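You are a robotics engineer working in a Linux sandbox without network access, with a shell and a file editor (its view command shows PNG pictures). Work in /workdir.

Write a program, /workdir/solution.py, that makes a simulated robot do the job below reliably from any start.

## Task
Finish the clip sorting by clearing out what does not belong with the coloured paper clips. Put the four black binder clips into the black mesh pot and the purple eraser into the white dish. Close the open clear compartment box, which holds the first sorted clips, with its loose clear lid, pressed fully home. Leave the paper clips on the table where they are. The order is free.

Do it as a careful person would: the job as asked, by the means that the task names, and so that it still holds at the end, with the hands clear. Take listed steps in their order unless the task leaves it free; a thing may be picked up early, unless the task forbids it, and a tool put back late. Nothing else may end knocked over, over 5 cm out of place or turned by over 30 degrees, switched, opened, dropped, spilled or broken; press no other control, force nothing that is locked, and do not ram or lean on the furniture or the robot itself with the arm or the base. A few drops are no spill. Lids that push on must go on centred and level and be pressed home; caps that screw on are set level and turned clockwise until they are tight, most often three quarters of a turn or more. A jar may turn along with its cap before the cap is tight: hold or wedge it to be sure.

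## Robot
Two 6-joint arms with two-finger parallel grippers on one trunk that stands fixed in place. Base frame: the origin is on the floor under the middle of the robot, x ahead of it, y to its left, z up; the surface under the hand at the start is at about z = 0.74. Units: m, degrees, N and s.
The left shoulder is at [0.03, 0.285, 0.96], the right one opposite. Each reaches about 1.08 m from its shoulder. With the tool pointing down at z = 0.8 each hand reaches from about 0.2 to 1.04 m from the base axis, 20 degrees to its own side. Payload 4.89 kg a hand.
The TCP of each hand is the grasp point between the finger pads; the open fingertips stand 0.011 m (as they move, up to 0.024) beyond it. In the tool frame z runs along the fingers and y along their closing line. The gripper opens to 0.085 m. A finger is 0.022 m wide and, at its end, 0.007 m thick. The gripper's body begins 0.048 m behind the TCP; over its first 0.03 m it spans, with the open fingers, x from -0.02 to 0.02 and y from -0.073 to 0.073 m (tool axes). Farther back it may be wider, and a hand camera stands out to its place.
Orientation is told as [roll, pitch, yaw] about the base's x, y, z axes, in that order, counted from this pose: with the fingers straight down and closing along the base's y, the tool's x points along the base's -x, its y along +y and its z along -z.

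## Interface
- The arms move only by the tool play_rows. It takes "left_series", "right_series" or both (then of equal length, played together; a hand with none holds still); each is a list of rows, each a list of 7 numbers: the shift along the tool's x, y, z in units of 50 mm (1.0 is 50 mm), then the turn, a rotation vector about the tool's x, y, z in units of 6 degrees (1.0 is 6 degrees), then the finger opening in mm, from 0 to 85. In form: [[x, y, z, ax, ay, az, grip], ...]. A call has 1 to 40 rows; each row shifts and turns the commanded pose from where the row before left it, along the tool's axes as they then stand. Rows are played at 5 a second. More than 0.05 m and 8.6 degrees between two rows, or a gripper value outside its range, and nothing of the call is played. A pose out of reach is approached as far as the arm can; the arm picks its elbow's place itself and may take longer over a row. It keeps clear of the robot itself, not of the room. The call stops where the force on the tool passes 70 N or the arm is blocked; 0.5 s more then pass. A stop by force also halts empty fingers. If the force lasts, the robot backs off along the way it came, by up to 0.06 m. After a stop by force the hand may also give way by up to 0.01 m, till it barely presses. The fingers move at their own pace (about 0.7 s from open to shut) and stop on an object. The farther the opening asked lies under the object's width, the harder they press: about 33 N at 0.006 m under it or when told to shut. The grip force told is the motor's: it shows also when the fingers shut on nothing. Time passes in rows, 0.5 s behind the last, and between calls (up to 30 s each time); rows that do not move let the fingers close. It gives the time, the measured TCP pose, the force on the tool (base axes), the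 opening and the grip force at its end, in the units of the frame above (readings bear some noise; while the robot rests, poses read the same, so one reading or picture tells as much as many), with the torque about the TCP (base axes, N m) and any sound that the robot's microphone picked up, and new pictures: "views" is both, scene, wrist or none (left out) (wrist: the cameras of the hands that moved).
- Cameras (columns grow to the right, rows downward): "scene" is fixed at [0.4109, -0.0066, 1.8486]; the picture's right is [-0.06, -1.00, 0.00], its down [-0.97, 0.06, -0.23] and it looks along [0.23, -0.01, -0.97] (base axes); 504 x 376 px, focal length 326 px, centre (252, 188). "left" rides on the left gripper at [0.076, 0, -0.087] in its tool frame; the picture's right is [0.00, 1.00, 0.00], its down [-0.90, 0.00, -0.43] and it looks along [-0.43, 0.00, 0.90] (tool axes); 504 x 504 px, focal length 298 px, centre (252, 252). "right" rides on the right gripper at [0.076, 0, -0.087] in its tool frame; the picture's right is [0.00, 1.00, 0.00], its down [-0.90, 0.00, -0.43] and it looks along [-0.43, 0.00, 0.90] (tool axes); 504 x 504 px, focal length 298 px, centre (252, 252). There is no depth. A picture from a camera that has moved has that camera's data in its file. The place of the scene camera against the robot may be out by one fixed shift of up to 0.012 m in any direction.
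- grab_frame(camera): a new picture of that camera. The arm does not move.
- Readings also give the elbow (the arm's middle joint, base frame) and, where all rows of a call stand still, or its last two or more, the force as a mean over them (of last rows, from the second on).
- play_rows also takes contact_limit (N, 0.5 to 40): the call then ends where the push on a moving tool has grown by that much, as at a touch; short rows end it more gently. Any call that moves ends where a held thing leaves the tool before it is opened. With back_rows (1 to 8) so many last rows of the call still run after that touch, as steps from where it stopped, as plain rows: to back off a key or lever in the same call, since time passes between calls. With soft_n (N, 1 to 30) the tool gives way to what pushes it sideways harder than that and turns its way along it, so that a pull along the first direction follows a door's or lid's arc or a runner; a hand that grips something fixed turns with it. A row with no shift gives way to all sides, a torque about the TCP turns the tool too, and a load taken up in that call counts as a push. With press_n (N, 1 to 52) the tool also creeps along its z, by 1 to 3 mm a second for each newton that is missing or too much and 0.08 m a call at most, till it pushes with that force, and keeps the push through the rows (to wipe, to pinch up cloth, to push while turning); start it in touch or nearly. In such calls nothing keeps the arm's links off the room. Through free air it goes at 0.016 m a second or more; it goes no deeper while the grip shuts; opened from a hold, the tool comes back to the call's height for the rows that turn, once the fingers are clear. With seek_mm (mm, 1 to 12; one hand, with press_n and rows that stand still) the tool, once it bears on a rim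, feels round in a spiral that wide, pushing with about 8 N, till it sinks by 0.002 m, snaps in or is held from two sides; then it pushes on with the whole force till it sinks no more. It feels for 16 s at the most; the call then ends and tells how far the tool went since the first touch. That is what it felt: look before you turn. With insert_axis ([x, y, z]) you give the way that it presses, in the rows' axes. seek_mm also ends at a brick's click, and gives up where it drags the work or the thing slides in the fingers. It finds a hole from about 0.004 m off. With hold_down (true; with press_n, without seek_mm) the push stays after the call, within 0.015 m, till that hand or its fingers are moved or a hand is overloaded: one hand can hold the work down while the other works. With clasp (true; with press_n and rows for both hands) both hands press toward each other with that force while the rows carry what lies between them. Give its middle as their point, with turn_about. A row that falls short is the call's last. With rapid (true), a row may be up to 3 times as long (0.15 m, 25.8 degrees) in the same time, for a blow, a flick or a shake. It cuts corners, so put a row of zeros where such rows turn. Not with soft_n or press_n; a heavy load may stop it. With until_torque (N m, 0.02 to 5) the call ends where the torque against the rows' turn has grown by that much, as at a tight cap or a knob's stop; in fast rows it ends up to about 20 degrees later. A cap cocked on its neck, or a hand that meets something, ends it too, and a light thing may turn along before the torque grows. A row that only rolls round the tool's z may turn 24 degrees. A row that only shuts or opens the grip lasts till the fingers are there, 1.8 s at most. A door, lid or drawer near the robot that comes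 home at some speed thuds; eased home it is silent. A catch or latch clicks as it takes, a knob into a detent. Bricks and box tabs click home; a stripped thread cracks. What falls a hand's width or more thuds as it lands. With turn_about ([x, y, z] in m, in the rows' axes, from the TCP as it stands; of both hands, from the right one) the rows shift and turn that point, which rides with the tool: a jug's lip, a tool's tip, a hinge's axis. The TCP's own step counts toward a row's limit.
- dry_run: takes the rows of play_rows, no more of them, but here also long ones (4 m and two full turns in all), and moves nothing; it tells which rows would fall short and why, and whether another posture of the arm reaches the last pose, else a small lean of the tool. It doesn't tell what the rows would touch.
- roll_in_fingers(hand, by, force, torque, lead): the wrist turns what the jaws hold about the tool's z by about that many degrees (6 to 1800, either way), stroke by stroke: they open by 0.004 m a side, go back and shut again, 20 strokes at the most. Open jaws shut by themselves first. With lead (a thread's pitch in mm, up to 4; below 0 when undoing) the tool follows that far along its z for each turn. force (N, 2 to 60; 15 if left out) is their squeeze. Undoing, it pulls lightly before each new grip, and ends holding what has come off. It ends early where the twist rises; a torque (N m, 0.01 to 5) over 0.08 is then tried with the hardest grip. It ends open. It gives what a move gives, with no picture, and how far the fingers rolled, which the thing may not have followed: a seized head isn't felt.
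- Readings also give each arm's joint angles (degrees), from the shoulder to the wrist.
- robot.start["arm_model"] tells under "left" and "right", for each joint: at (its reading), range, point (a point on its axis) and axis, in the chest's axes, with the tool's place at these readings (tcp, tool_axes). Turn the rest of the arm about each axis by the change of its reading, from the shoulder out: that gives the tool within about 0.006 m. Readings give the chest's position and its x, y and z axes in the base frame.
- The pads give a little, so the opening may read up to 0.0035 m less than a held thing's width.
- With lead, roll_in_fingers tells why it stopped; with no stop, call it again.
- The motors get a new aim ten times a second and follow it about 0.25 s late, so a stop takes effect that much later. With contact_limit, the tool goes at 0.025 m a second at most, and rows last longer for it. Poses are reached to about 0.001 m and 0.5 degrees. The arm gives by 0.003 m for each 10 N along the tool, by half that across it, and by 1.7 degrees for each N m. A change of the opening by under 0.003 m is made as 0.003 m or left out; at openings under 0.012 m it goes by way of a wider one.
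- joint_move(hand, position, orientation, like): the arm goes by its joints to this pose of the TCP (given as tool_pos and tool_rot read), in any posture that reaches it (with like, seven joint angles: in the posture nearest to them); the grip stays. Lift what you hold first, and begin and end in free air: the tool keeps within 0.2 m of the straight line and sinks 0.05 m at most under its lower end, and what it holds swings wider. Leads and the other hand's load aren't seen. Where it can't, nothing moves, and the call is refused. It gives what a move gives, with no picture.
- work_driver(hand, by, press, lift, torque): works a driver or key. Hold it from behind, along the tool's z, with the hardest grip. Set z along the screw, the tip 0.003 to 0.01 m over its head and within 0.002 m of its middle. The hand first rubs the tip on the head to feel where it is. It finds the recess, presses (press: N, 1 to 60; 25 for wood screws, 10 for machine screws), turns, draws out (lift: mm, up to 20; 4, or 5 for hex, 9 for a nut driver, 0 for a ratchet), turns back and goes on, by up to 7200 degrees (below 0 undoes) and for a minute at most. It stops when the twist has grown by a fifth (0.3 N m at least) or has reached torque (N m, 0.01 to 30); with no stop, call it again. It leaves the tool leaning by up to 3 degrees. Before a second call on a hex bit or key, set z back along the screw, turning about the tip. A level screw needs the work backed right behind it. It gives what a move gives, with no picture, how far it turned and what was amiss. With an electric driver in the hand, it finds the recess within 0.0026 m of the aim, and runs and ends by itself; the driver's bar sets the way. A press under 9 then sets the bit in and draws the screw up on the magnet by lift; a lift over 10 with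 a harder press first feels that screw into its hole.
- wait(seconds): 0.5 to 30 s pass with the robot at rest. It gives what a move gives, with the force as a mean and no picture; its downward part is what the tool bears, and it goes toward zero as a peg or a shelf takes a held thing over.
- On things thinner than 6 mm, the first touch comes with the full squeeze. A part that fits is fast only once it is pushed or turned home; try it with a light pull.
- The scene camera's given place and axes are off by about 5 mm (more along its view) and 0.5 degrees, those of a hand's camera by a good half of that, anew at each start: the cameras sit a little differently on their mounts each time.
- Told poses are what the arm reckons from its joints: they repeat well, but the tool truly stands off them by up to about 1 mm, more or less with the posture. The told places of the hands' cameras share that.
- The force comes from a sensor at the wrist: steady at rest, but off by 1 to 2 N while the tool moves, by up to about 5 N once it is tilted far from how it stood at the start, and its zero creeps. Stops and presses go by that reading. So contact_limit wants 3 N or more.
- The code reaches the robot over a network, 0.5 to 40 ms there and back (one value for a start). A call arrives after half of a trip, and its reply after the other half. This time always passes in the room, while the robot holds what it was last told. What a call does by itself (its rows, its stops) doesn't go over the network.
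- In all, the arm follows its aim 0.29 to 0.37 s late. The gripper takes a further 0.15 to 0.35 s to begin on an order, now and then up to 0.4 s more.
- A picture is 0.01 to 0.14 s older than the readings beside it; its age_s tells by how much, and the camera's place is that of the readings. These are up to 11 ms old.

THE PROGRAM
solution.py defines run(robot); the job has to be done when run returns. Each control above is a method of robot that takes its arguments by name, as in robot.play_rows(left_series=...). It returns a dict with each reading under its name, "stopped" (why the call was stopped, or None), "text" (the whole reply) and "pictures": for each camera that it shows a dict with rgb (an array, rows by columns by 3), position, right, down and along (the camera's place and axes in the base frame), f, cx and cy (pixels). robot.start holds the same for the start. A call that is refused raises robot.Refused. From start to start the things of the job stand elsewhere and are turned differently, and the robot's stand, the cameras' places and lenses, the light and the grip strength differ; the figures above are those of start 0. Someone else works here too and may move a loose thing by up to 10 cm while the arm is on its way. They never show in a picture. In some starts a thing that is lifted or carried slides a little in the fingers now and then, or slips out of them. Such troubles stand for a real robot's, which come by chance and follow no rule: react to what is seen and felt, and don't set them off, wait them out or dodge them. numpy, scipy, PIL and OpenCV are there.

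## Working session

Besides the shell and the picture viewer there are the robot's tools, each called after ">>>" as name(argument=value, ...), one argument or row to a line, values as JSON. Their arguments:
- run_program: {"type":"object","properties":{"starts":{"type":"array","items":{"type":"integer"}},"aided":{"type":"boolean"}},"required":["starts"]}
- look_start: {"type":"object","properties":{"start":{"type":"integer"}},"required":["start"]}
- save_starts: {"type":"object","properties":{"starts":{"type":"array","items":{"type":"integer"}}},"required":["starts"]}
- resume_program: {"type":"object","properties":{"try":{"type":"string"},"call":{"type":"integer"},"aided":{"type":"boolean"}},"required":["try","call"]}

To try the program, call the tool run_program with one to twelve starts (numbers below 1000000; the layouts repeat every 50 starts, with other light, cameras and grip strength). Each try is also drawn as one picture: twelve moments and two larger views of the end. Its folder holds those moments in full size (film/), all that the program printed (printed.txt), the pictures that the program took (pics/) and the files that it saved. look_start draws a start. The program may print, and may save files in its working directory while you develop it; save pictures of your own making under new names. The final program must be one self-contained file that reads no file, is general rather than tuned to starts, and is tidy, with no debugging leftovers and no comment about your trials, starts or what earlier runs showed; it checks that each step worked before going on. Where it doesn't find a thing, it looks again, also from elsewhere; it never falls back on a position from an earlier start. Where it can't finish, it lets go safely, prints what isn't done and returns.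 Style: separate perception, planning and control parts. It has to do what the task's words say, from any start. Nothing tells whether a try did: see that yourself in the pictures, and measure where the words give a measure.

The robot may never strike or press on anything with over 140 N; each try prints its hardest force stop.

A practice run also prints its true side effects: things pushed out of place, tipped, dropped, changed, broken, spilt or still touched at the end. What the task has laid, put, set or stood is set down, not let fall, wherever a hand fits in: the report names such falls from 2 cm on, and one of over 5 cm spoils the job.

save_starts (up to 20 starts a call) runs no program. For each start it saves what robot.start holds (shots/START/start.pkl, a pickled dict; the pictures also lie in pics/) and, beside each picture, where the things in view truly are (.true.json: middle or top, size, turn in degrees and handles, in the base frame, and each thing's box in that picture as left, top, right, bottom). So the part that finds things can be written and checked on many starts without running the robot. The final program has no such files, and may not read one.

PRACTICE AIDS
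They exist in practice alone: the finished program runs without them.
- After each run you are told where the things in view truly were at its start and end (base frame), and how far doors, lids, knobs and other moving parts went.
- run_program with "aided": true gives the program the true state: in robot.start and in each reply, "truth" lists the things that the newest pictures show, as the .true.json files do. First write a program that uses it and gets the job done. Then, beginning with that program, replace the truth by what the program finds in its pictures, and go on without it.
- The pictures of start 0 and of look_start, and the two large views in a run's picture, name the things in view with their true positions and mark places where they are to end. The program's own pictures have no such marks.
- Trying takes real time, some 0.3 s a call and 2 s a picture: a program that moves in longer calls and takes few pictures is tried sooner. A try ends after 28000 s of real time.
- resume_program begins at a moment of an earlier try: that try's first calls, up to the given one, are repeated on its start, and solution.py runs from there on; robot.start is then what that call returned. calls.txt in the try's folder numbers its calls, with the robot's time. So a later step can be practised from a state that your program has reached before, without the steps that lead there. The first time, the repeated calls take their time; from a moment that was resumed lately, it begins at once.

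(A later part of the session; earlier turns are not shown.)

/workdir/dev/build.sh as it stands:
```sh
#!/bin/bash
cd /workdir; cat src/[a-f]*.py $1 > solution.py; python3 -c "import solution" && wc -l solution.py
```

>>> run_program(
  starts=[400,401,402,403,404,405,406,407,408,409],
)

```text
start 400: the program ran to its end; ended at 810 s after 336 calls; force stops 0; side effects: none; picture: runs/058_start400/film.png
truly, at the start (base frame, m): compartment box middle [0.49, 0.103, 0.75], turned -90.0 degrees; binder clip middle [0.849, -0.104, 0.748], turned -92.0 degrees; pen pot middle [0.61, -0.233, 0.789], turned 86.0 degrees; binder clip middle [0.769, -0.009, 0.748], turned -139.0 degrees; binder clip middle [0.81, 0.26, 0.748], turned -178.0 degrees; binder clip middle [0.662, 0.024, 0.748], turned -162.0 degrees; eraser middle [1.001, 0.213, 0.746], turned -164.0 degrees; weighing dish middle [0.994, -0.27, 0.752], turned -13.0 degrees; paper clip middle [0.503, 0.13, 0.743], turned -90.0 degrees; paper clip middle [0.477, 0.131, 0.743], turned -90.0 degrees; paper clip middle [0.503, 0.069, 0.743], turned -90.0 degrees; paper clip middle [0.477, 0.069, 0.743], turned -90.0 degrees; box lid middle [0.54, -0.06, 0.743], turned -90.0 degrees; power key middle [0.718, -0.245, 0.757], slid to -0.0 (shut 0.0, open 0.002)
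truly, at the end (base frame, m): compartment box middle [0.495, 0.097, 0.75], turned -90.0 degrees; binder clip middle [0.608, -0.23, 0.752], turned -94.0 degrees; pen pot middle [0.607, -0.229, 0.789], turned 86.0 degrees; binder clip middle [0.602, -0.239, 0.766], turned -166.0 degrees; binder clip middle [0.61, -0.244, 0.772], turned 100.0 degrees; binder clip middle [0.615, -0.23, 0.758], turned 157.0 degrees; eraser middle [0.993, -0.269, 0.763], turned 157.0 degrees; weighing dish middle [0.993, -0.27, 0.752], turned -13.0 degrees
truly, parts that move: power key slides from 0 (shut) to 2 (open) mm: -0 at the start, -0 to -0 on the way, -0 at the end; blue-edged board turns from 4 (shut) to -50 (open) degrees: 0 at the start, 0 to 0 on the way, 0 at the end; tare key slides from 0 (shut) to 2 (open) mm: -0 at the start, -0 to -0 on the way, -0 at the end; wide cable flap turns from 0 (shut) to 100 (open) degrees: -0 at the start, -0 to -0 on the way, -0 at the end
Looking again, since the lid slipped from the fingers.
Looking again, since the binder clip slipped from the fingers.
Looking again, since the binder clip slipped from the fingers.
The job is done.

start 401: the program ran to its end; ended at 616 s after 259 calls; force stops 0; side effects: none; picture: runs/058_start401/film.png
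truly, at the start (base frame, m): compartment box middle [0.49, 0.103, 0.75], turned -90.0 degrees; binder clip middle [0.89, -0.09, 0.748], turned -90.0 degrees; pen pot middle [0.64, -0.151, 0.789], turned -93.0 degrees; binder clip middle [0.742, -0.05, 0.748], turned -157.0 degrees; binder clip middle [0.791, 0.225, 0.748], turned -111.0 degrees; binder clip middle [0.662, -0.005, 0.748], turned 123.0 degrees; eraser middle [0.722, 0.258, 0.746], turned 79.0 degrees; weighing dish middle [0.902, -0.257, 0.752], turned 8.0 degrees; paper clip middle [0.503, 0.13, 0.743], turned -90.0 degrees; paper clip middle [0.477, 0.131, 0.743], turned -90.0 degrees; paper clip middle [0.503, 0.069, 0.743], turned -90.0 degrees; paper clip middle [0.477, 0.069, 0.743], turned -90.0 degrees; tare key middle [0.718, -0.325, 0.757], slid to -0.0 (shut 0.0, open 0.002); box lid middle [0.54, -0.06, 0.743], turned -90.0 degrees; power key middle [0.718, -0.245, 0.757], slid to -0.0 (shut 0.0, open 0.002); counting scale middle [0.76, -0.285, 0.751], turned -90.0 degrees
truly, at the end (base frame, m): compartment box middle [0.495, 0.099, 0.75], turned -90.0 degrees; binder clip middle [0.643, -0.165, 0.765], turned -83.0 degrees; pen pot middle [0.639, -0.152, 0.789], turned -92.0 degrees; binder clip middle [0.632, -0.157, 0.752], turned -143.0 degrees; binder clip middle [0.642, -0.147, 0.775], turned -158.0 degrees; binder clip middle [0.64, -0.142, 0.762], turned 74.0 degrees; eraser middle [0.903, -0.256, 0.762], turned 35.0 degrees; weighing dish middle [0.904, -0.256, 0.752], turned 8.0 degrees
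truly, parts that move: tare key slides from 0 (shut) to 2 (open) mm: -0 at the start, -0 to -0 on the way, -0 at the end; power key slides from 0 (shut) to 2 (open) mm: -0 at the start, -0 to -0 on the way, -0 at the end; blue-edged board turns from 4 (shut) to -50 (open) degrees: 0 at the start, 0 to 0 on the way, 0 at the end
Looking again, since the binder clip slipped from the fingers.
The job is done.

start 402: the program ran to its end; ended at 461 s after 195 calls; force stops 0; side effects: none; picture: runs/058_start402/film.png
truly, at the start (base frame, m): compartment box middle [0.54, 0.153, 0.75], turned -90.0 degrees; binder clip middle [0.954, -0.061, 0.748], turned -88.0 degrees; pen pot middle [0.608, -0.289, 0.789], turned -137.0 degrees; binder clip middle [0.864, 0.002, 0.748], turned -118.0 degrees; binder clip middle [0.897, 0.265, 0.748], turned 143.0 degrees; binder clip middle [0.643, 0.077, 0.748], turned -134.0 degrees; eraser middle [0.992, 0.286, 0.746], turned 32.0 degrees; weighing dish middle [1.099, -0.218, 0.752], turned -102.0 degrees; paper clip middle [0.553, 0.18, 0.743], turned -90.0 degrees; paper clip middle [0.527, 0.18, 0.743], turned -90.0 degrees; paper clip middle [0.553, 0.119, 0.743], turned -90.0 degrees; paper clip middle [0.527, 0.119, 0.743], turned -90.0 degrees; power key middle [0.768, -0.195, 0.757], slid to -0.0 (shut 0.0, open 0.002); box lid middle [0.59, -0.01, 0.743], turned -90.0 degrees; tare key middle [0.768, -0.275, 0.757], slid to -0.0 (shut 0.0, open 0.002)
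truly, at the end (base frame, m): compartment box middle [0.545, 0.148, 0.75], turned -90.0 degrees; binder clip middle [0.616, -0.296, 0.764], turned -55.0 degrees; pen pot middle [0.609, -0.288, 0.789], turned -137.0 degrees; binder clip middle [0.603, -0.291, 0.758], turned -109.0 degrees; binder clip middle [0.619, -0.289, 0.775], turned -148.0 degrees; binder clip middle [0.613, -0.285, 0.752], turned -172.0 degrees; eraser middle [1.099, -0.219, 0.762], turned -8.0 degrees; weighing dish middle [1.099, -0.218, 0.752], turned -102.0 degrees
truly, parts that move: power key slides from 0 (shut) to 2 (open) mm: -0 at the start, -0 to -0 on the way, -0 at the end; tare key slides from 0 (shut) to 2 (open) mm: -0 at the start, -0 to -0 on the way, -0 at the end; blue-edged board turns from 4 (shut) to -50 (open) degrees: 0 at the start, 0 to 0 on the way, 0 at the end; wide cable flap turns from 0 (shut) to 100 (open) degrees: -0 at the start, -0 to -0 on the way, -0 at the end
The job is done.

start 403: the program ran to its end; ended at 594 s after 266 calls; force stops 0; side effects: none; picture: runs/058_start403/film.png
truly, at the start (base frame, m): compartment box middle [0.49, 0.103, 0.75], turned -90.0 degrees; binder clip middle [0.888, -0.13, 0.748], turned 175.0 degrees; pen pot middle [0.599, -0.269, 0.789], turned 65.0 degrees; binder clip middle [0.811, 0.005, 0.748], turned 0.0 degrees; binder clip middle [0.868, 0.246, 0.748], turned -46.0 degrees; binder clip middle [0.68, 0.058, 0.748], turned 16.0 degrees; eraser middle [0.987, 0.199, 0.746], turned 142.0 degrees; weighing dish middle [0.796, -0.115, 0.752], turned -123.0 degrees; tare key middle [0.718, -0.325, 0.757], slid to -0.0 (shut 0.0, open 0.002); power key middle [0.718, -0.245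, 0.757], slid to -0.0 (shut 0.0, open 0.002); counting scale middle [0.76, -0.285, 0.751], turned -90.0 degrees; paper clip middle [0.503, 0.13, 0.743], turned -90.0 degrees; paper clip middle [0.477, 0.131, 0.743], turned -90.0 degrees; paper clip middle [0.503, 0.069, 0.743], turned -90.0 degrees
truly, at the end (base frame, m): compartment box middle [0.495, 0.099, 0.75], turned -90.0 degrees; binder clip middle [0.582, -0.271, 0.76], turned 5.0 degrees; pen pot middle [0.606, -0.274, 0.789], turned 71.0 degrees; binder clip middle [0.617, -0.273, 0.765], turned -112.0 degrees; binder clip middle [0.604, -0.286, 0.786], turned -114.0 degrees; binder clip middle [0.606, -0.271, 0.752], turned -11.0 degrees; eraser middle [0.797, -0.118, 0.761], turned 120.0 degrees; weighing dish middle [0.798, -0.118, 0.752], turned -124.0 degrees
truly, parts that move: tare key slides from 0 (shut) to 2 (open) mm: -0 at the start, -0 to -0 on the way, -0 at the end; power key slides from 0 (shut) to 2 (open) mm: -0 at the start, -0 to -0 on the way, -0 at the end; blue-edged board turns from 4 (shut) to -50 (open) degrees: 0 at the start, 0 to 0 on the way, 0 at the end; wide cable flap turns from 0 (shut) to 100 (open) degrees: -0 at the start, -0 to -0 on the way, -0 at the end
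Looking again, since the binder clip slipped from the fingers.
Looking again, since the binder clip slipped from the fingers.
The job is done.

start 404: the program ran to its end; ended at 589 s after 244 calls; force stops 0; side effects: none; picture: runs/058_start404/film.png
truly, at the start (base frame, m): compartment box middle [0.54, 0.103, 0.75], turned -90.0 degrees; binder clip middle [0.942, -0.17, 0.748], turned 172.0 degrees; pen pot middle [0.575, -0.204, 0.789], turned 106.0 degrees; binder clip middle [0.826, -0.016, 0.748], turned 78.0 degrees; binder clip middle [0.922, 0.145, 0.748], turned -91.0 degrees; binder clip middle [0.669, 0.011, 0.748], turned -47.0 degrees; eraser middle [0.807, 0.122, 0.746], turned 78.0 degrees; weighing dish middle [1.029, -0.299, 0.752], turned -157.0 degrees; paper clip middle [0.527, 0.13, 0.743], turned -90.0 degrees; paper clip middle [0.553, 0.13, 0.743], turned -90.0 degrees; paper clip middle [0.527, 0.069, 0.743], turned -90.0 degrees; paper clip middle [0.553, 0.069, 0.743], turned -90.0 degrees; box lid middle [0.59, -0.06, 0.743], turned -90.0 degrees; power key middle [0.768, -0.245, 0.757], slid to -0.0 (shut 0.0, open 0.002); tare key middle [0.768, -0.325, 0.757], slid to -0.0 (shut 0.0, open 0.002); counting scale middle [0.81, -0.285, 0.751], turned -90.0 degrees
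truly, at the end (base frame, m): compartment box middle [0.54, 0.105, 0.75], turned -90.0 degrees; binder clip middle [0.567, -0.2, 0.764], turned 173.0 degrees; pen pot middle [0.573, -0.203, 0.789], turned 107.0 degrees; binder clip middle [0.58, -0.192, 0.756], turned 37.0 degrees; binder clip middle [0.576, -0.205, 0.774], turned -120.0 degrees; binder clip middle [0.573, -0.202, 0.752], turned -62.0 degrees; eraser middle [1.03, -0.3, 0.762], turned -38.0 degrees; weighing dish middle [1.03, -0.3, 0.752], turned -157.0 degrees
truly, parts that move: power key slides from 0 (shut) to 2 (open) mm: -0 at the start, -0 to -0 on the way, -0 at the end; tare key slides from 0 (shut) to 2 (open) mm: -0 at the start, -0 to -0 on the way, -0 at the end
Looking again, since the binder clip slipped from the fingers.
The job is done.

start 405: the program ran to its end; ended at 444 s after 193 calls; force stops 0; side effects: none; picture: runs/058_start405/film.png
truly, at the start (base frame, m): compartment box middle [0.49, 0.053, 0.75], turned -90.0 degrees; binder clip middle [0.907, -0.124, 0.748], turned -42.0 degrees; pen pot middle [0.494, -0.271, 0.789], turned 116.0 degrees; binder clip middle [0.806, -0.081, 0.748], turned 123.0 degrees; binder clip middle [0.85, 0.18, 0.748], turned -149.0 degrees; binder clip middle [0.613, -0.03, 0.748], turned 21.0 degrees; eraser middle [0.724, -0.094, 0.746], turned -2.0 degrees; weighing dish middle [1.042, -0.246, 0.752], turned 127.0 degrees; box lid middle [0.54, -0.11, 0.743], turned -90.0 degrees; power key middle [0.718, -0.295, 0.757], slid to -0.0 (shut 0.0, open 0.002); paper clip middle [0.503, 0.08, 0.743], turned -90.0 degrees; paper clip middle [0.477, 0.081, 0.743], turned -90.0 degrees; tare key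 middle [0.718, -0.375, 0.757], slid to -0.0 (shut 0.0, open 0.002); paper clip middle [0.503, 0.019, 0.743], turned -90.0 degrees; paper clip middle [0.477, 0.019, 0.743], turned -90.0 degrees; counting scale middle [0.76, -0.335, 0.751], turned -90.0 degrees
truly, at the end (base frame, m): compartment box middle [0.495, 0.048, 0.75], turned -90.0 degrees; binder clip middle [0.498, -0.269, 0.769], turned -54.0 degrees; pen pot middle [0.497, -0.27, 0.789], turned 114.0 degrees; binder clip middle [0.501, -0.266, 0.759], turned 120.0 degrees; binder clip middle [0.508, -0.268, 0.773], turned -167.0 degrees; binder clip middle [0.495, -0.271, 0.752], turned 2.0 degrees; eraser middle [1.043, -0.246, 0.761], turned -4.0 degrees; weighing dish middle [1.042, -0.246, 0.752], turned 126.0 degrees
truly, parts that move: power key slides from 0 (shut) to 2 (open) mm: -0 at the start, -0 to -0 on the way, -0 at the end; tare key slides from 0 (shut) to 2 (open) mm: -0 at the start, -0 to -0 on the way, -0 at the end; blue-edged board turns from 4 (shut) to -50 (open) degrees: 0 at the start, 0 to 0 on the way, 0 at the end; wide cable flap turns from 0 (shut) to 100 (open) degrees: -0 at the start, -0 to -0 on the way, -0 at the end; narrow cable flap turns from 0 (shut) to 100 (open) degrees: -0 at the start, -0 to -0 on the way, -0 at the end
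The job is done.

start 406: the program ran to its end; ended at 529 s after 237 calls; force stops 0; side effects: none; picture: runs/058_start406/film.png
truly, at the start (base frame, m): compartment box middle [0.34, 0.053, 0.75], turned -90.0 degrees; binder clip middle [0.727, -0.156, 0.748], turned 111.0 degrees; pen pot middle [0.58, -0.18, 0.789], turned 142.0 degrees; binder clip middle [0.65, -0.06, 0.748], turned -60.0 degrees; binder clip middle [0.655, 0.152, 0.748], turned 122.0 degrees; binder clip middle [0.556, -0.018, 0.748], turned 36.0 degrees; eraser middle [0.791, 0.188, 0.746], turned -38.0 degrees; weighing dish middle [0.92, -0.192, 0.752], turned -108.0 degrees; tare key middle [0.568, -0.375, 0.757], slid to -0.0 (shut 0.0, open 0.002); power key middle [0.568, -0.295, 0.757], slid to -0.0 (shut 0.0, open 0.002); counting scale middle [0.61, -0.335, 0.751], turned -90.0 degrees; pick-up magnet middle [0.6, -0.56, 0.77], turned -90.0 degrees; short cardboard screen middle [0.888, -0.546, 0.935], turned -90.0 degrees; computer mouse middle [0.8, -0.498, 0.763], turned -82.0 degrees; paper clip middle [0.353, 0.081, 0.743], turned -90.0 degrees; paper clip middle [0.353, 0.019, 0.743], turned -90.0 degrees
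truly, at the end (base frame, m): compartment box middle [0.345, 0.048, 0.75], turned -90.0 degrees; binder clip middle [0.593, -0.183, 0.759], turned 65.0 degrees; pen pot middle [0.586, -0.181, 0.789], turned 148.0 degrees; binder clip middle [0.585, -0.18, 0.752], turned -58.0 degrees; binder clip middle [0.582, -0.168, 0.771], turned 88.0 degrees; binder clip middle [0.589, -0.172, 0.764], turned -11.0 degrees; eraser middle [0.918, -0.192, 0.762], turned -60.0 degrees; weighing dish middle [0.92, -0.191, 0.752], turned -108.0 degrees
truly, parts that move: tare key slides from 0 (shut) to 2 (open) mm: -0 at the start, -0 to -0 on the way, -0 at the end; power key slides from 0 (shut) to 2 (open) mm: -0 at the start, -0 to -0 on the way, -0 at the end; blue-edged board turns from 4 (shut) to -50 (open) degrees: 0 at the start, 0 to 0 on the way, 0 at the end; wide cable flap turns from 0 (shut) to 100 (open) degrees: -0 at the start, -0 to -0 on the way, -0 at the end
Looking again, since the binder clip slipped from the fingers.
The job is done.

start 407: the program ran to its end; ended at 455 s after 195 calls; force stops 0; side effects: none; picture: runs/058_start407/film.png
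truly, at the start (base frame, m): compartment box middle [0.44, 0.103, 0.75], turned -90.0 degrees; binder clip middle [0.826, -0.116, 0.748], turned 76.0 degrees; pen pot middle [0.532, -0.344, 0.789], turned -12.0 degrees; binder clip middle [0.75, -0.01, 0.748], turned -60.0 degrees; binder clip middle [0.778, 0.22, 0.748], turned 6.0 degrees; binder clip middle [0.668, 0.019, 0.748], turned 86.0 degrees; eraser middle [0.928, 0.18, 0.746], turned 155.0 degrees; weighing dish middle [0.954, -0.203, 0.752], turned -134.0 degrees; paper clip middle [0.453, 0.131, 0.743], turned -90.0 degrees; paper clip middle [0.427, 0.131, 0.743], turned -90.0 degrees; paper clip middle [0.453, 0.069, 0.743], turned -90.0 degrees; paper clip middle [0.427, 0.069, 0.743], turned -90.0 degrees; box lid middle [0.49, -0.06, 0.743], turned -90.0 degrees; power key middle [0.668, -0.245, 0.757], slid to -0.0 (shut 0.0, open 0.002); paper clip middle [0.812, 0.05, 0.741], turned -85.0 degrees; tare key middle [0.668, -0.325, 0.757], slid to -0.0 (shut 0.0, open 0.002)
truly, at the end (base frame, m): compartment box middle [0.445, 0.098, 0.75], turned -90.0 degrees; pen pot middle [0.528, -0.349, 0.789], turned -6.0 degrees; binder clip middle [0.524, -0.345, 0.764], turned -98.0 degrees; binder clip middle [0.536, -0.332, 0.768], turned -21.0 degrees; binder clip middle [0.513, -0.36, 0.771], turned 15.0 degrees; eraser middle [0.956, -0.203, 0.762], turned -173.0 degrees; weighing dish middle [0.956, -0.203, 0.752], turned -134.0 degrees
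truly, parts that move: power key slides from 0 (shut) to 2 (open) mm: -0 at the start, -0 to -0 on the way, -0 at the end; tare key slides from 0 (shut) to 2 (open) mm: -0 at the start, -0 to -0 on the way, -0 at the end; blue-edged board turns from 4 (shut) to -50 (open) degrees: 0 at the start, 0 to 0 on the way, 0 at the end
The job is done.

start 408: the program ran to its end; ended at 459 s after 192 calls; force stops 0; side effects: none; picture: runs/058_start408/film.png
truly, at the start (base frame, m): compartment box middle [0.49, 0.103, 0.75], turned -90.0 degrees; binder clip middle [0.85, -0.122, 0.748], turned 92.0 degrees; pen pot middle [0.55, -0.31, 0.789], turned 148.0 degrees; binder clip middle [0.751, -0.039, 0.748], turned 28.0 degrees; binder clip middle [0.792, 0.221, 0.748], turned 93.0 degrees; binder clip middle [0.644, -0.011, 0.748], turned 175.0 degrees; eraser middle [0.899, 0.25, 0.746], turned -102.0 degrees; weighing dish middle [1.05, -0.299, 0.752], turned -52.0 degrees; tare key middle [0.718, -0.325, 0.757], slid to -0.0 (shut 0.0, open 0.002); power key middle [0.718, -0.245, 0.757], slid to -0.0 (shut 0.0, open 0.002); paper clip middle [0.503, 0.13, 0.743], turned -90.0 degrees; paper clip middle [0.477, 0.131, 0.743], turned -90.0 degrees; counting scale middle [0.76, -0.285, 0.751], turned -90.0 degrees; paper clip middle [0.503, 0.069, 0.743], turned -90.0 degrees; paper clip middle [0.477, 0.069, 0.743], turned -90.0 degrees; pick-up magnet middle [0.75, -0.51, 0.77], turned -90.0 degrees
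truly, at the end (base frame, m): compartment box middle [0.496, 0.098, 0.75], turned -90.0 degrees; binder clip middle [0.549, -0.307, 0.766], turned 64.0 degrees; pen pot middle [0.552, -0.311, 0.789], turned 145.0 degrees; binder clip middle [0.555, -0.316, 0.757], turned 34.0 degrees; binder clip middle [0.542, -0.307, 0.771], turned 157.0 degrees; eraser middle [1.051, -0.301, 0.761], turned 152.0 degrees; weighing dish middle [1.05, -0.299, 0.752], turned -52.0 degrees
truly, parts that move: tare key slides from 0 (shut) to 2 (open) mm: -0 at the start, -0 to -0 on the way, -0 at the end; power key slides from 0 (shut) to 2 (open) mm: -0 at the start, -0 to -0 on the way, -0 at the end; blue-edged board turns from 4 (shut) to -50 (open) degrees: 0 at the start, 0 to 0 on the way, 0 at the end; wide cable flap turns from 0 (shut) to 100 (open) degrees: -0 at the start, -0 to -0 on the way, -0 at the end
The job is done.

start 409: the program ran to its end; ended at 855 s after 363 calls; force stops 0; side effects: none; picture: runs/058_start409/film.png
truly, at the start (base frame, m): compartment box middle [0.54, 0.153, 0.75], turned -90.0 degrees; binder clip middle [0.957, -0.03, 0.748], turned -69.0 degrees; pen pot middle [0.557, -0.179, 0.789], turned -143.0 degrees; binder clip middle [0.801, 0.028, 0.748], turned -66.0 degrees; binder clip middle [0.901, 0.238, 0.748], turned 167.0 degrees; binder clip middle [0.752, 0.099, 0.748], turned 44.0 degrees; eraser middle [0.81, 0.313, 0.746], turned 175.0 degrees; weighing dish middle [1.068, -0.168, 0.752], turned -74.0 degrees; paper clip middle [0.527, 0.18, 0.743], turned -90.0 degrees; paper clip middle [0.553, 0.18, 0.743], turned -90.0 degrees; paper clip middle [0.527, 0.119, 0.743], turned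 -90.0 degrees; paper clip middle [0.553, 0.119, 0.743], turned -90.0 degrees; box lid middle [0.59, -0.01, 0.743], turned -90.0 degrees; power key middle [0.768, -0.195, 0.757], slid to -0.0 (shut 0.0, open 0.002); tare key middle [0.768, -0.275, 0.757], slid to -0.0 (shut 0.0, open 0.002); counting scale middle [0.81, -0.235, 0.751], turned -90.0 degrees
truly, at the end (base frame, m): compartment box middle [0.545, 0.148, 0.75], turned -90.0 degrees; binder clip middle [0.577, -0.18, 0.772], turned -156.0 degrees; pen pot middle [0.557, -0.179, 0.789], turned -142.0 degrees; binder clip middle [0.557, -0.167, 0.752], turned -73.0 degrees; binder clip middle [0.558, -0.171, 0.768], turned 160.0 degrees; binder clip middle [0.564, -0.2, 0.769], turned 39.0 degrees; eraser middle [1.069, -0.169, 0.761], turned -175.0 degrees; weighing dish middle [1.068, -0.168, 0.752], turned -74.0 degrees
truly, parts that move: power key slides from 0 (shut) to 2 (open) mm: -0 at the start, -0 to -0 on the way, -0 at the end; tare key slides from 0 (shut) to 2 (open) mm: -0 at the start, -0 to -0 on the way, -0 at the end; blue-edged board turns from 4 (shut) to -50 (open) degrees: 0 at the start, 0 to 0 on the way, 0 at the end; wide cable flap turns from 0 (shut) to 100 (open) degrees: -0 at the start, -0 to -0 on the way, -0 at the end
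Looking again, since the binder clip slipped from the fingers.
Looking again, since the binder clip slipped from the fingers.
Looking again, since the binder clip slipped from the fingers.
Looking again, since the eraser slipped from the fingers.
The job is done.
```

```bash
cd /workdir; python3 dev/endcheck.py 058_start400:0.495:0.097 058_start401:0.495:0.099 058_start402:0.545:0.148 058_start403:0.495:0.099 058_start404:0.54:0.105 058_start405:0.495:0.048 058_start406:0.345:0.048 058_start407:0.445:0.098 058_start408:0.496:0.098 058_start409:0.545:0.148; dev/build.sh dev/trace.py
```

```text
058_start400 lid underside z-table 0.0146 tilt 1.0 off 0.0022 score 0.72
058_start401 lid underside z-table 0.0159 tilt 0.7 off 0.0036 score 0.64
058_start402 lid underside z-table 0.0152 tilt 1.7 off 0.0042 score 0.62
058_start403 lid underside z-table 0.0160 tilt 1.6 off 0.0040 score 0.73
058_start404 lid underside z-table 0.0143 tilt 1.0 off 0.0008 score 0.64
058_start405 lid underside z-table 0.0156 tilt 1.6 off 0.0021 score 0.64
058_start406 lid underside z-table 0.0161 tilt 2.0 off 0.0016 score 0.60
058_start407 lid underside z-table 0.0162 tilt 0.9 off 0.0028 score 0.74
058_start408 lid underside z-table 0.0143 tilt 0.9 off 0.0031 score 0.76
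058_start409 lid underside z-table 0.0164 tilt 3.0 off 0.0027 score 0.70
1818 solution.py
```

>>> run_program(
  starts=[400,401,403,406,407,409],
)

```text
start 400: the program ran to its end; ended at 541 s after 225 calls; force stops 0; side effects: none; picture: runs/059_start400/film.png
truly, at the start (base frame, m): compartment box middle [0.49, 0.103, 0.75], turned -90.0 degrees; binder clip middle [0.849, -0.104, 0.748], turned -92.0 degrees; pen pot middle [0.61, -0.233, 0.789], turned 86.0 degrees; binder clip middle [0.769, -0.009, 0.748], turned -139.0 degrees; binder clip middle [0.81, 0.26, 0.748], turned -178.0 degrees; binder clip middle [0.662, 0.024, 0.748], turned -162.0 degrees; eraser middle [1.001, 0.213, 0.746], turned -164.0 degrees; weighing dish middle [0.994, -0.27, 0.752], turned -13.0 degrees; paper clip middle [0.503, 0.13, 0.743], turned -90.0 degrees; paper clip middle [0.477, 0.131, 0.743], turned -90.0 degrees; paper clip middle [0.503, 0.069, 0.743], turned -90.0 degrees; paper clip middle [0.477, 0.069, 0.743], turned -90.0 degrees; box lid middle [0.54, -0.06, 0.743], turned -90.0 degrees; power key middle [0.718, -0.245, 0.757], slid to -0.0 (shut 0.0, open 0.002)
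truly, at the end (base frame, m): compartment box middle [0.496, 0.099, 0.75], turned -90.0 degrees; binder clip middle [0.603, -0.228, 0.752], turned -93.0 degrees; pen pot middle [0.609, -0.228, 0.789], turned 92.0 degrees; binder clip middle [0.615, -0.237, 0.762], turned -137.0 degrees; binder clip middle [0.613, -0.241, 0.769], turned 125.0 degrees; binder clip middle [0.611, -0.222, 0.757], turned 168.0 degrees; eraser middle [0.996, -0.271, 0.763], turned 171.0 degrees; weighing dish middle [0.996, -0.271, 0.752], turned -13.0 degrees
truly, parts that move: power key slides from 0 (shut) to 2 (open) mm: -0 at the start, -0 to -0 on the way, -0 at the end; blue-edged board turns from 4 (shut) to -50 (open) degrees: 0 at the start, 0 to 0 on the way, 0 at the end; tare key slides from 0 (shut) to 2 (open) mm: -0 at the start, -0 to -0 on the way, -0 at the end; wide cable flap turns from 0 (shut) to 100 (open) degrees: -0 at the start, -0 to -0 on the way, -0 at the end
Looking again, since the eraser slipped from the fingers.
The job is done.

start 401: the program ran to its end; ended at 507 s after 213 calls; force stops 0; side effects: none; picture: runs/059_start401/film.png
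truly, at the start (base frame, m): compartment box middle [0.49, 0.103, 0.75], turned -90.0 degrees; binder clip middle [0.89, -0.09, 0.748], turned -90.0 degrees; pen pot middle [0.64, -0.151, 0.789], turned -93.0 degrees; binder clip middle [0.742, -0.05, 0.748], turned -157.0 degrees; binder clip middle [0.791, 0.225, 0.748], turned -111.0 degrees; binder clip middle [0.662, -0.005, 0.748], turned 123.0 degrees; eraser middle [0.722, 0.258, 0.746], turned 79.0 degrees; weighing dish middle [0.902, -0.257, 0.752], turned 8.0 degrees; paper clip middle [0.503, 0.13, 0.743], turned -90.0 degrees; paper clip middle [0.477, 0.131, 0.743], turned -90.0 degrees; paper clip middle [0.503, 0.069, 0.743], turned -90.0 degrees; paper clip middle [0.477, 0.069, 0.743], turned -90.0 degrees; tare key middle [0.718, -0.325, 0.757], slid to -0.0 (shut 0.0, open 0.002); box lid middle [0.54, -0.06, 0.743], turned -90.0 degrees; power key middle [0.718, -0.245, 0.757], slid to -0.0 (shut 0.0, open 0.002); counting scale middle [0.76, -0.285, 0.751], turned -90.0 degrees
truly, at the end (base frame, m): compartment box middle [0.495, 0.098, 0.75], turned -90.0 degrees; binder clip middle [0.649, -0.159, 0.767], turned -73.0 degrees; pen pot middle [0.641, -0.15, 0.789], turned -94.0 degrees; binder clip middle [0.633, -0.156, 0.752], turned -155.0 degrees; binder clip middle [0.645, -0.145, 0.773], turned -151.0 degrees; binder clip middle [0.645, -0.156, 0.757], turned 105.0 degrees; eraser middle [0.905, -0.255, 0.763], turned 30.0 degrees; weighing dish middle [0.905, -0.254, 0.752], turned 8.0 degrees
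truly, parts that move: tare key slides from 0 (shut) to 2 (open) mm: -0 at the start, -0 to -0 on the way, -0 at the end; power key slides from 0 (shut) to 2 (open) mm: -0 at the start, -0 to -0 on the way, -0 at the end; blue-edged board turns from 4 (shut) to -50 (open) degrees: 0 at the start, 0 to 0 on the way, 0 at the end
The job is done.

start 403: the program ran to its end; ended at 507 s after 219 calls; force stops 0; side effects: none; picture: runs/059_start403/film.png
truly, at the start (base frame, m): compartment box middle [0.49, 0.103, 0.75], turned -90.0 degrees; binder clip middle [0.888, -0.13, 0.748], turned 175.0 degrees; pen pot middle [0.599, -0.269, 0.789], turned 65.0 degrees; binder clip middle [0.811, 0.005, 0.748], turned 0.0 degrees; binder clip middle [0.868, 0.246, 0.748], turned -46.0 degrees; binder clip middle [0.68, 0.058, 0.748], turned 16.0 degrees; eraser middle [0.987, 0.199, 0.746], turned 142.0 degrees; weighing dish middle [0.796, -0.115, 0.752], turned -123.0 degrees; tare key middle [0.718, -0.325, 0.757], slid to -0.0 (shut 0.0, open 0.002); power key middle [0.718, -0.245, 0.757], slid to -0.0 (shut 0.0, open 0.002); counting scale middle [0.76, -0.285, 0.751], turned -90.0 degrees; paper clip middle [0.503, 0.13, 0.743], turned -90.0 degrees; paper clip middle [0.477, 0.131, 0.743], turned -90.0 degrees; paper clip middle [0.503, 0.069, 0.743], turned -90.0 degrees
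truly, at the end (base frame, m): compartment box middle [0.495, 0.098, 0.75], turned -90.0 degrees; binder clip middle [0.58, -0.276, 0.775], turned -177.0 degrees; pen pot middle [0.6, -0.278, 0.789], turned 58.0 degrees; binder clip middle [0.613, -0.276, 0.754], turned 171.0 degrees; binder clip middle [0.604, -0.258, 0.769], turned -49.0 degrees; binder clip middle [0.6, -0.277, 0.752], turned -2.0 degrees; eraser middle [0.795, -0.117, 0.762], turned 107.0 degrees; weighing dish middle [0.797, -0.117, 0.752], turned -123.0 degrees
truly, parts that move: tare key slides from 0 (shut) to 2 (open) mm: -0 at the start, -0 to -0 on the way, -0 at the end; power key slides from 0 (shut) to 2 (open) mm: -0 at the start, -0 to -0 on the way, -0 at the end; blue-edged board turns from 4 (shut) to -50 (open) degrees: 0 at the start, 0 to 0 on the way, 0 at the end; wide cable flap turns from 0 (shut) to 100 (open) degrees: -0 at the start, -0 to -0 on the way, -0 at the end
Looking again, since the fingers missed the binder clip.
The job is done.

start 406: the program ran to its end; ended at 429 s after 189 calls; force stops 0; side effects: none; picture: runs/059_start406/film.png
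truly, at the start (base frame, m): compartment box middle [0.34, 0.053, 0.75], turned -90.0 degrees; binder clip middle [0.727, -0.156, 0.748], turned 111.0 degrees; pen pot middle [0.58, -0.18, 0.789], turned 142.0 degrees; binder clip middle [0.65, -0.06, 0.748], turned -60.0 degrees; binder clip middle [0.655, 0.152, 0.748], turned 122.0 degrees; binder clip middle [0.556, -0.018, 0.748], turned 36.0 degrees; eraser middle [0.791, 0.188, 0.746], turned -38.0 degrees; weighing dish middle [0.92, -0.192, 0.752], turned -108.0 degrees; tare key middle [0.568, -0.375, 0.757], slid to -0.0 (shut 0.0, open 0.002); power key middle [0.568, -0.295, 0.757], slid to -0.0 (shut 0.0, open 0.002); counting scale middle [0.61, -0.335, 0.751], turned -90.0 degrees; pick-up magnet middle [0.6, -0.56, 0.77], turned -90.0 degrees; short cardboard screen middle [0.888, -0.546, 0.935], turned -90.0 degrees; computer mouse middle [0.8, -0.498, 0.763], turned -82.0 degrees; paper clip middle [0.353, 0.081, 0.743], turned -90.0 degrees; paper clip middle [0.353, 0.019, 0.743], turned -90.0 degrees
truly, at the end (base frame, m): compartment box middle [0.345, 0.048, 0.75], turned -90.0 degrees; binder clip middle [0.588, -0.175, 0.764], turned 118.0 degrees; pen pot middle [0.582, -0.179, 0.789], turned 143.0 degrees; binder clip middle [0.582, -0.169, 0.752], turned -86.0 degrees; binder clip middle [0.573, -0.183, 0.771], turned 95.0 degrees; binder clip middle [0.588, -0.181, 0.758], turned 15.0 degrees; eraser middle [0.919, -0.191, 0.762], turned -64.0 degrees; weighing dish middle [0.919, -0.191, 0.752], turned -107.0 degrees
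truly, parts that move: tare key slides from 0 (shut) to 2 (open) mm: -0 at the start, -0 to -0 on the way, -0 at the end; power key slides from 0 (shut) to 2 (open) mm: -0 at the start, -0 to -0 on the way, -0 at the end; blue-edged board turns from 4 (shut) to -50 (open) degrees: 0 at the start, 0 to 0 on the way, 0 at the end; wide cable flap turns from 0 (shut) to 100 (open) degrees: -0 at the start, -0 to -0 on the way, -0 at the end
The job is done.

start 407: the program ran to its end; ended at 572 s after 247 calls; force stops 0; side effects: none; picture: runs/059_start407/film.png
truly, at the start (base frame, m): compartment box middle [0.44, 0.103, 0.75], turned -90.0 degrees; binder clip middle [0.826, -0.116, 0.748], turned 76.0 degrees; pen pot middle [0.532, -0.344, 0.789], turned -12.0 degrees; binder clip middle [0.75, -0.01, 0.748], turned -60.0 degrees; binder clip middle [0.778, 0.22, 0.748], turned 6.0 degrees; binder clip middle [0.668, 0.019, 0.748], turned 86.0 degrees; eraser middle [0.928, 0.18, 0.746], turned 155.0 degrees; weighing dish middle [0.954, -0.203, 0.752], turned -134.0 degrees; paper clip middle [0.453, 0.131, 0.743], turned -90.0 degrees; paper clip middle [0.427, 0.131, 0.743], turned -90.0 degrees; paper clip middle [0.453, 0.069, 0.743], turned -90.0 degrees; paper clip middle [0.427, 0.069, 0.743], turned -90.0 degrees; box lid middle [0.49, -0.06, 0.743], turned -90.0 degrees; power key middle [0.668, -0.245, 0.757], slid to -0.0 (shut 0.0, open 0.002); paper clip middle [0.812, 0.05, 0.741], turned -85.0 degrees; tare key middle [0.668, -0.325, 0.757], slid to -0.0 (shut 0.0, open 0.002)
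truly, at the end (base frame, m): compartment box middle [0.445, 0.098, 0.75], turned -90.0 degrees; binder clip middle [0.532, -0.343, 0.752], turned 60.0 degrees; pen pot middle [0.527, -0.347, 0.789], turned -5.0 degrees; binder clip middle [0.51, -0.362, 0.769], turned -65.0 degrees; binder clip middle [0.524, -0.332, 0.768], turned 32.0 degrees; binder clip middle [0.522, -0.34, 0.76], turned 65.0 degrees; eraser middle [0.954, -0.204, 0.762], turned -172.0 degrees; weighing dish middle [0.954, -0.204, 0.752], turned -135.0 degrees
truly, parts that move: power key slides from 0 (shut) to 2 (open) mm: -0 at the start, -0 to -0 on the way, -0 at the end; tare key slides from 0 (shut) to 2 (open) mm: -0 at the start, -0 to -0 on the way, -0 at the end; blue-edged board turns from 4 (shut) to -50 (open) degrees: 0 at the start, 0 to 0 on the way, 0 at the end
Looking again, since the fingers missed the binder clip.
The job is done.

start 409: the program ran to its end; ended at 616 s after 270 calls; force stops 0; side effects: none; picture: runs/059_start409/film.png
truly, at the start (base frame, m): compartment box middle [0.54, 0.153, 0.75], turned -90.0 degrees; binder clip middle [0.957, -0.03, 0.748], turned -69.0 degrees; pen pot middle [0.557, -0.179, 0.789], turned -143.0 degrees; binder clip middle [0.801, 0.028, 0.748], turned -66.0 degrees; binder clip middle [0.901, 0.238, 0.748], turned 167.0 degrees; binder clip middle [0.752, 0.099, 0.748], turned 44.0 degrees; eraser middle [0.81, 0.313, 0.746], turned 175.0 degrees; weighing dish middle [1.068, -0.168, 0.752], turned -74.0 degrees; paper clip middle [0.527, 0.18, 0.743], turned -90.0 degrees; paper clip middle [0.553, 0.18, 0.743], turned -90.0 degrees; paper clip middle [0.527, 0.119, 0.743],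 turned -90.0 degrees; paper clip middle [0.553, 0.119, 0.743], turned -90.0 degrees; box lid middle [0.59, -0.01, 0.743], turned -90.0 degrees; power key middle [0.768, -0.195, 0.757], slid to -0.0 (shut 0.0, open 0.002); tare key middle [0.768, -0.275, 0.757], slid to -0.0 (shut 0.0, open 0.002); counting scale middle [0.81, -0.235, 0.751], turned -90.0 degrees
truly, at the end (base frame, m): compartment box middle [0.545, 0.148, 0.75], turned -90.0 degrees; binder clip middle [0.57, -0.183, 0.763], turned -55.0 degrees; pen pot middle [0.554, -0.178, 0.789], turned -139.0 degrees; binder clip middle [0.556, -0.174, 0.752], turned -54.0 degrees; binder clip middle [0.554, -0.166, 0.775], turned 158.0 degrees; binder clip middle [0.548, -0.178, 0.764], turned -82.0 degrees; eraser middle [1.069, -0.168, 0.761], turned -175.0 degrees; weighing dish middle [1.068, -0.168, 0.752], turned -74.0 degrees
truly, parts that move: power key slides from 0 (shut) to 2 (open) mm: -0 at the start, -0 to -0 on the way, -0 at the end; tare key slides from 0 (shut) to 2 (open) mm: -0 at the start, -0 to -0 on the way, -0 at the end; blue-edged board turns from 4 (shut) to -50 (open) degrees: 0 at the start, 0 to 0 on the way, 0 at the end
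Looking again, since the binder clip does not go into the pot's mouth.
The job is done.
```

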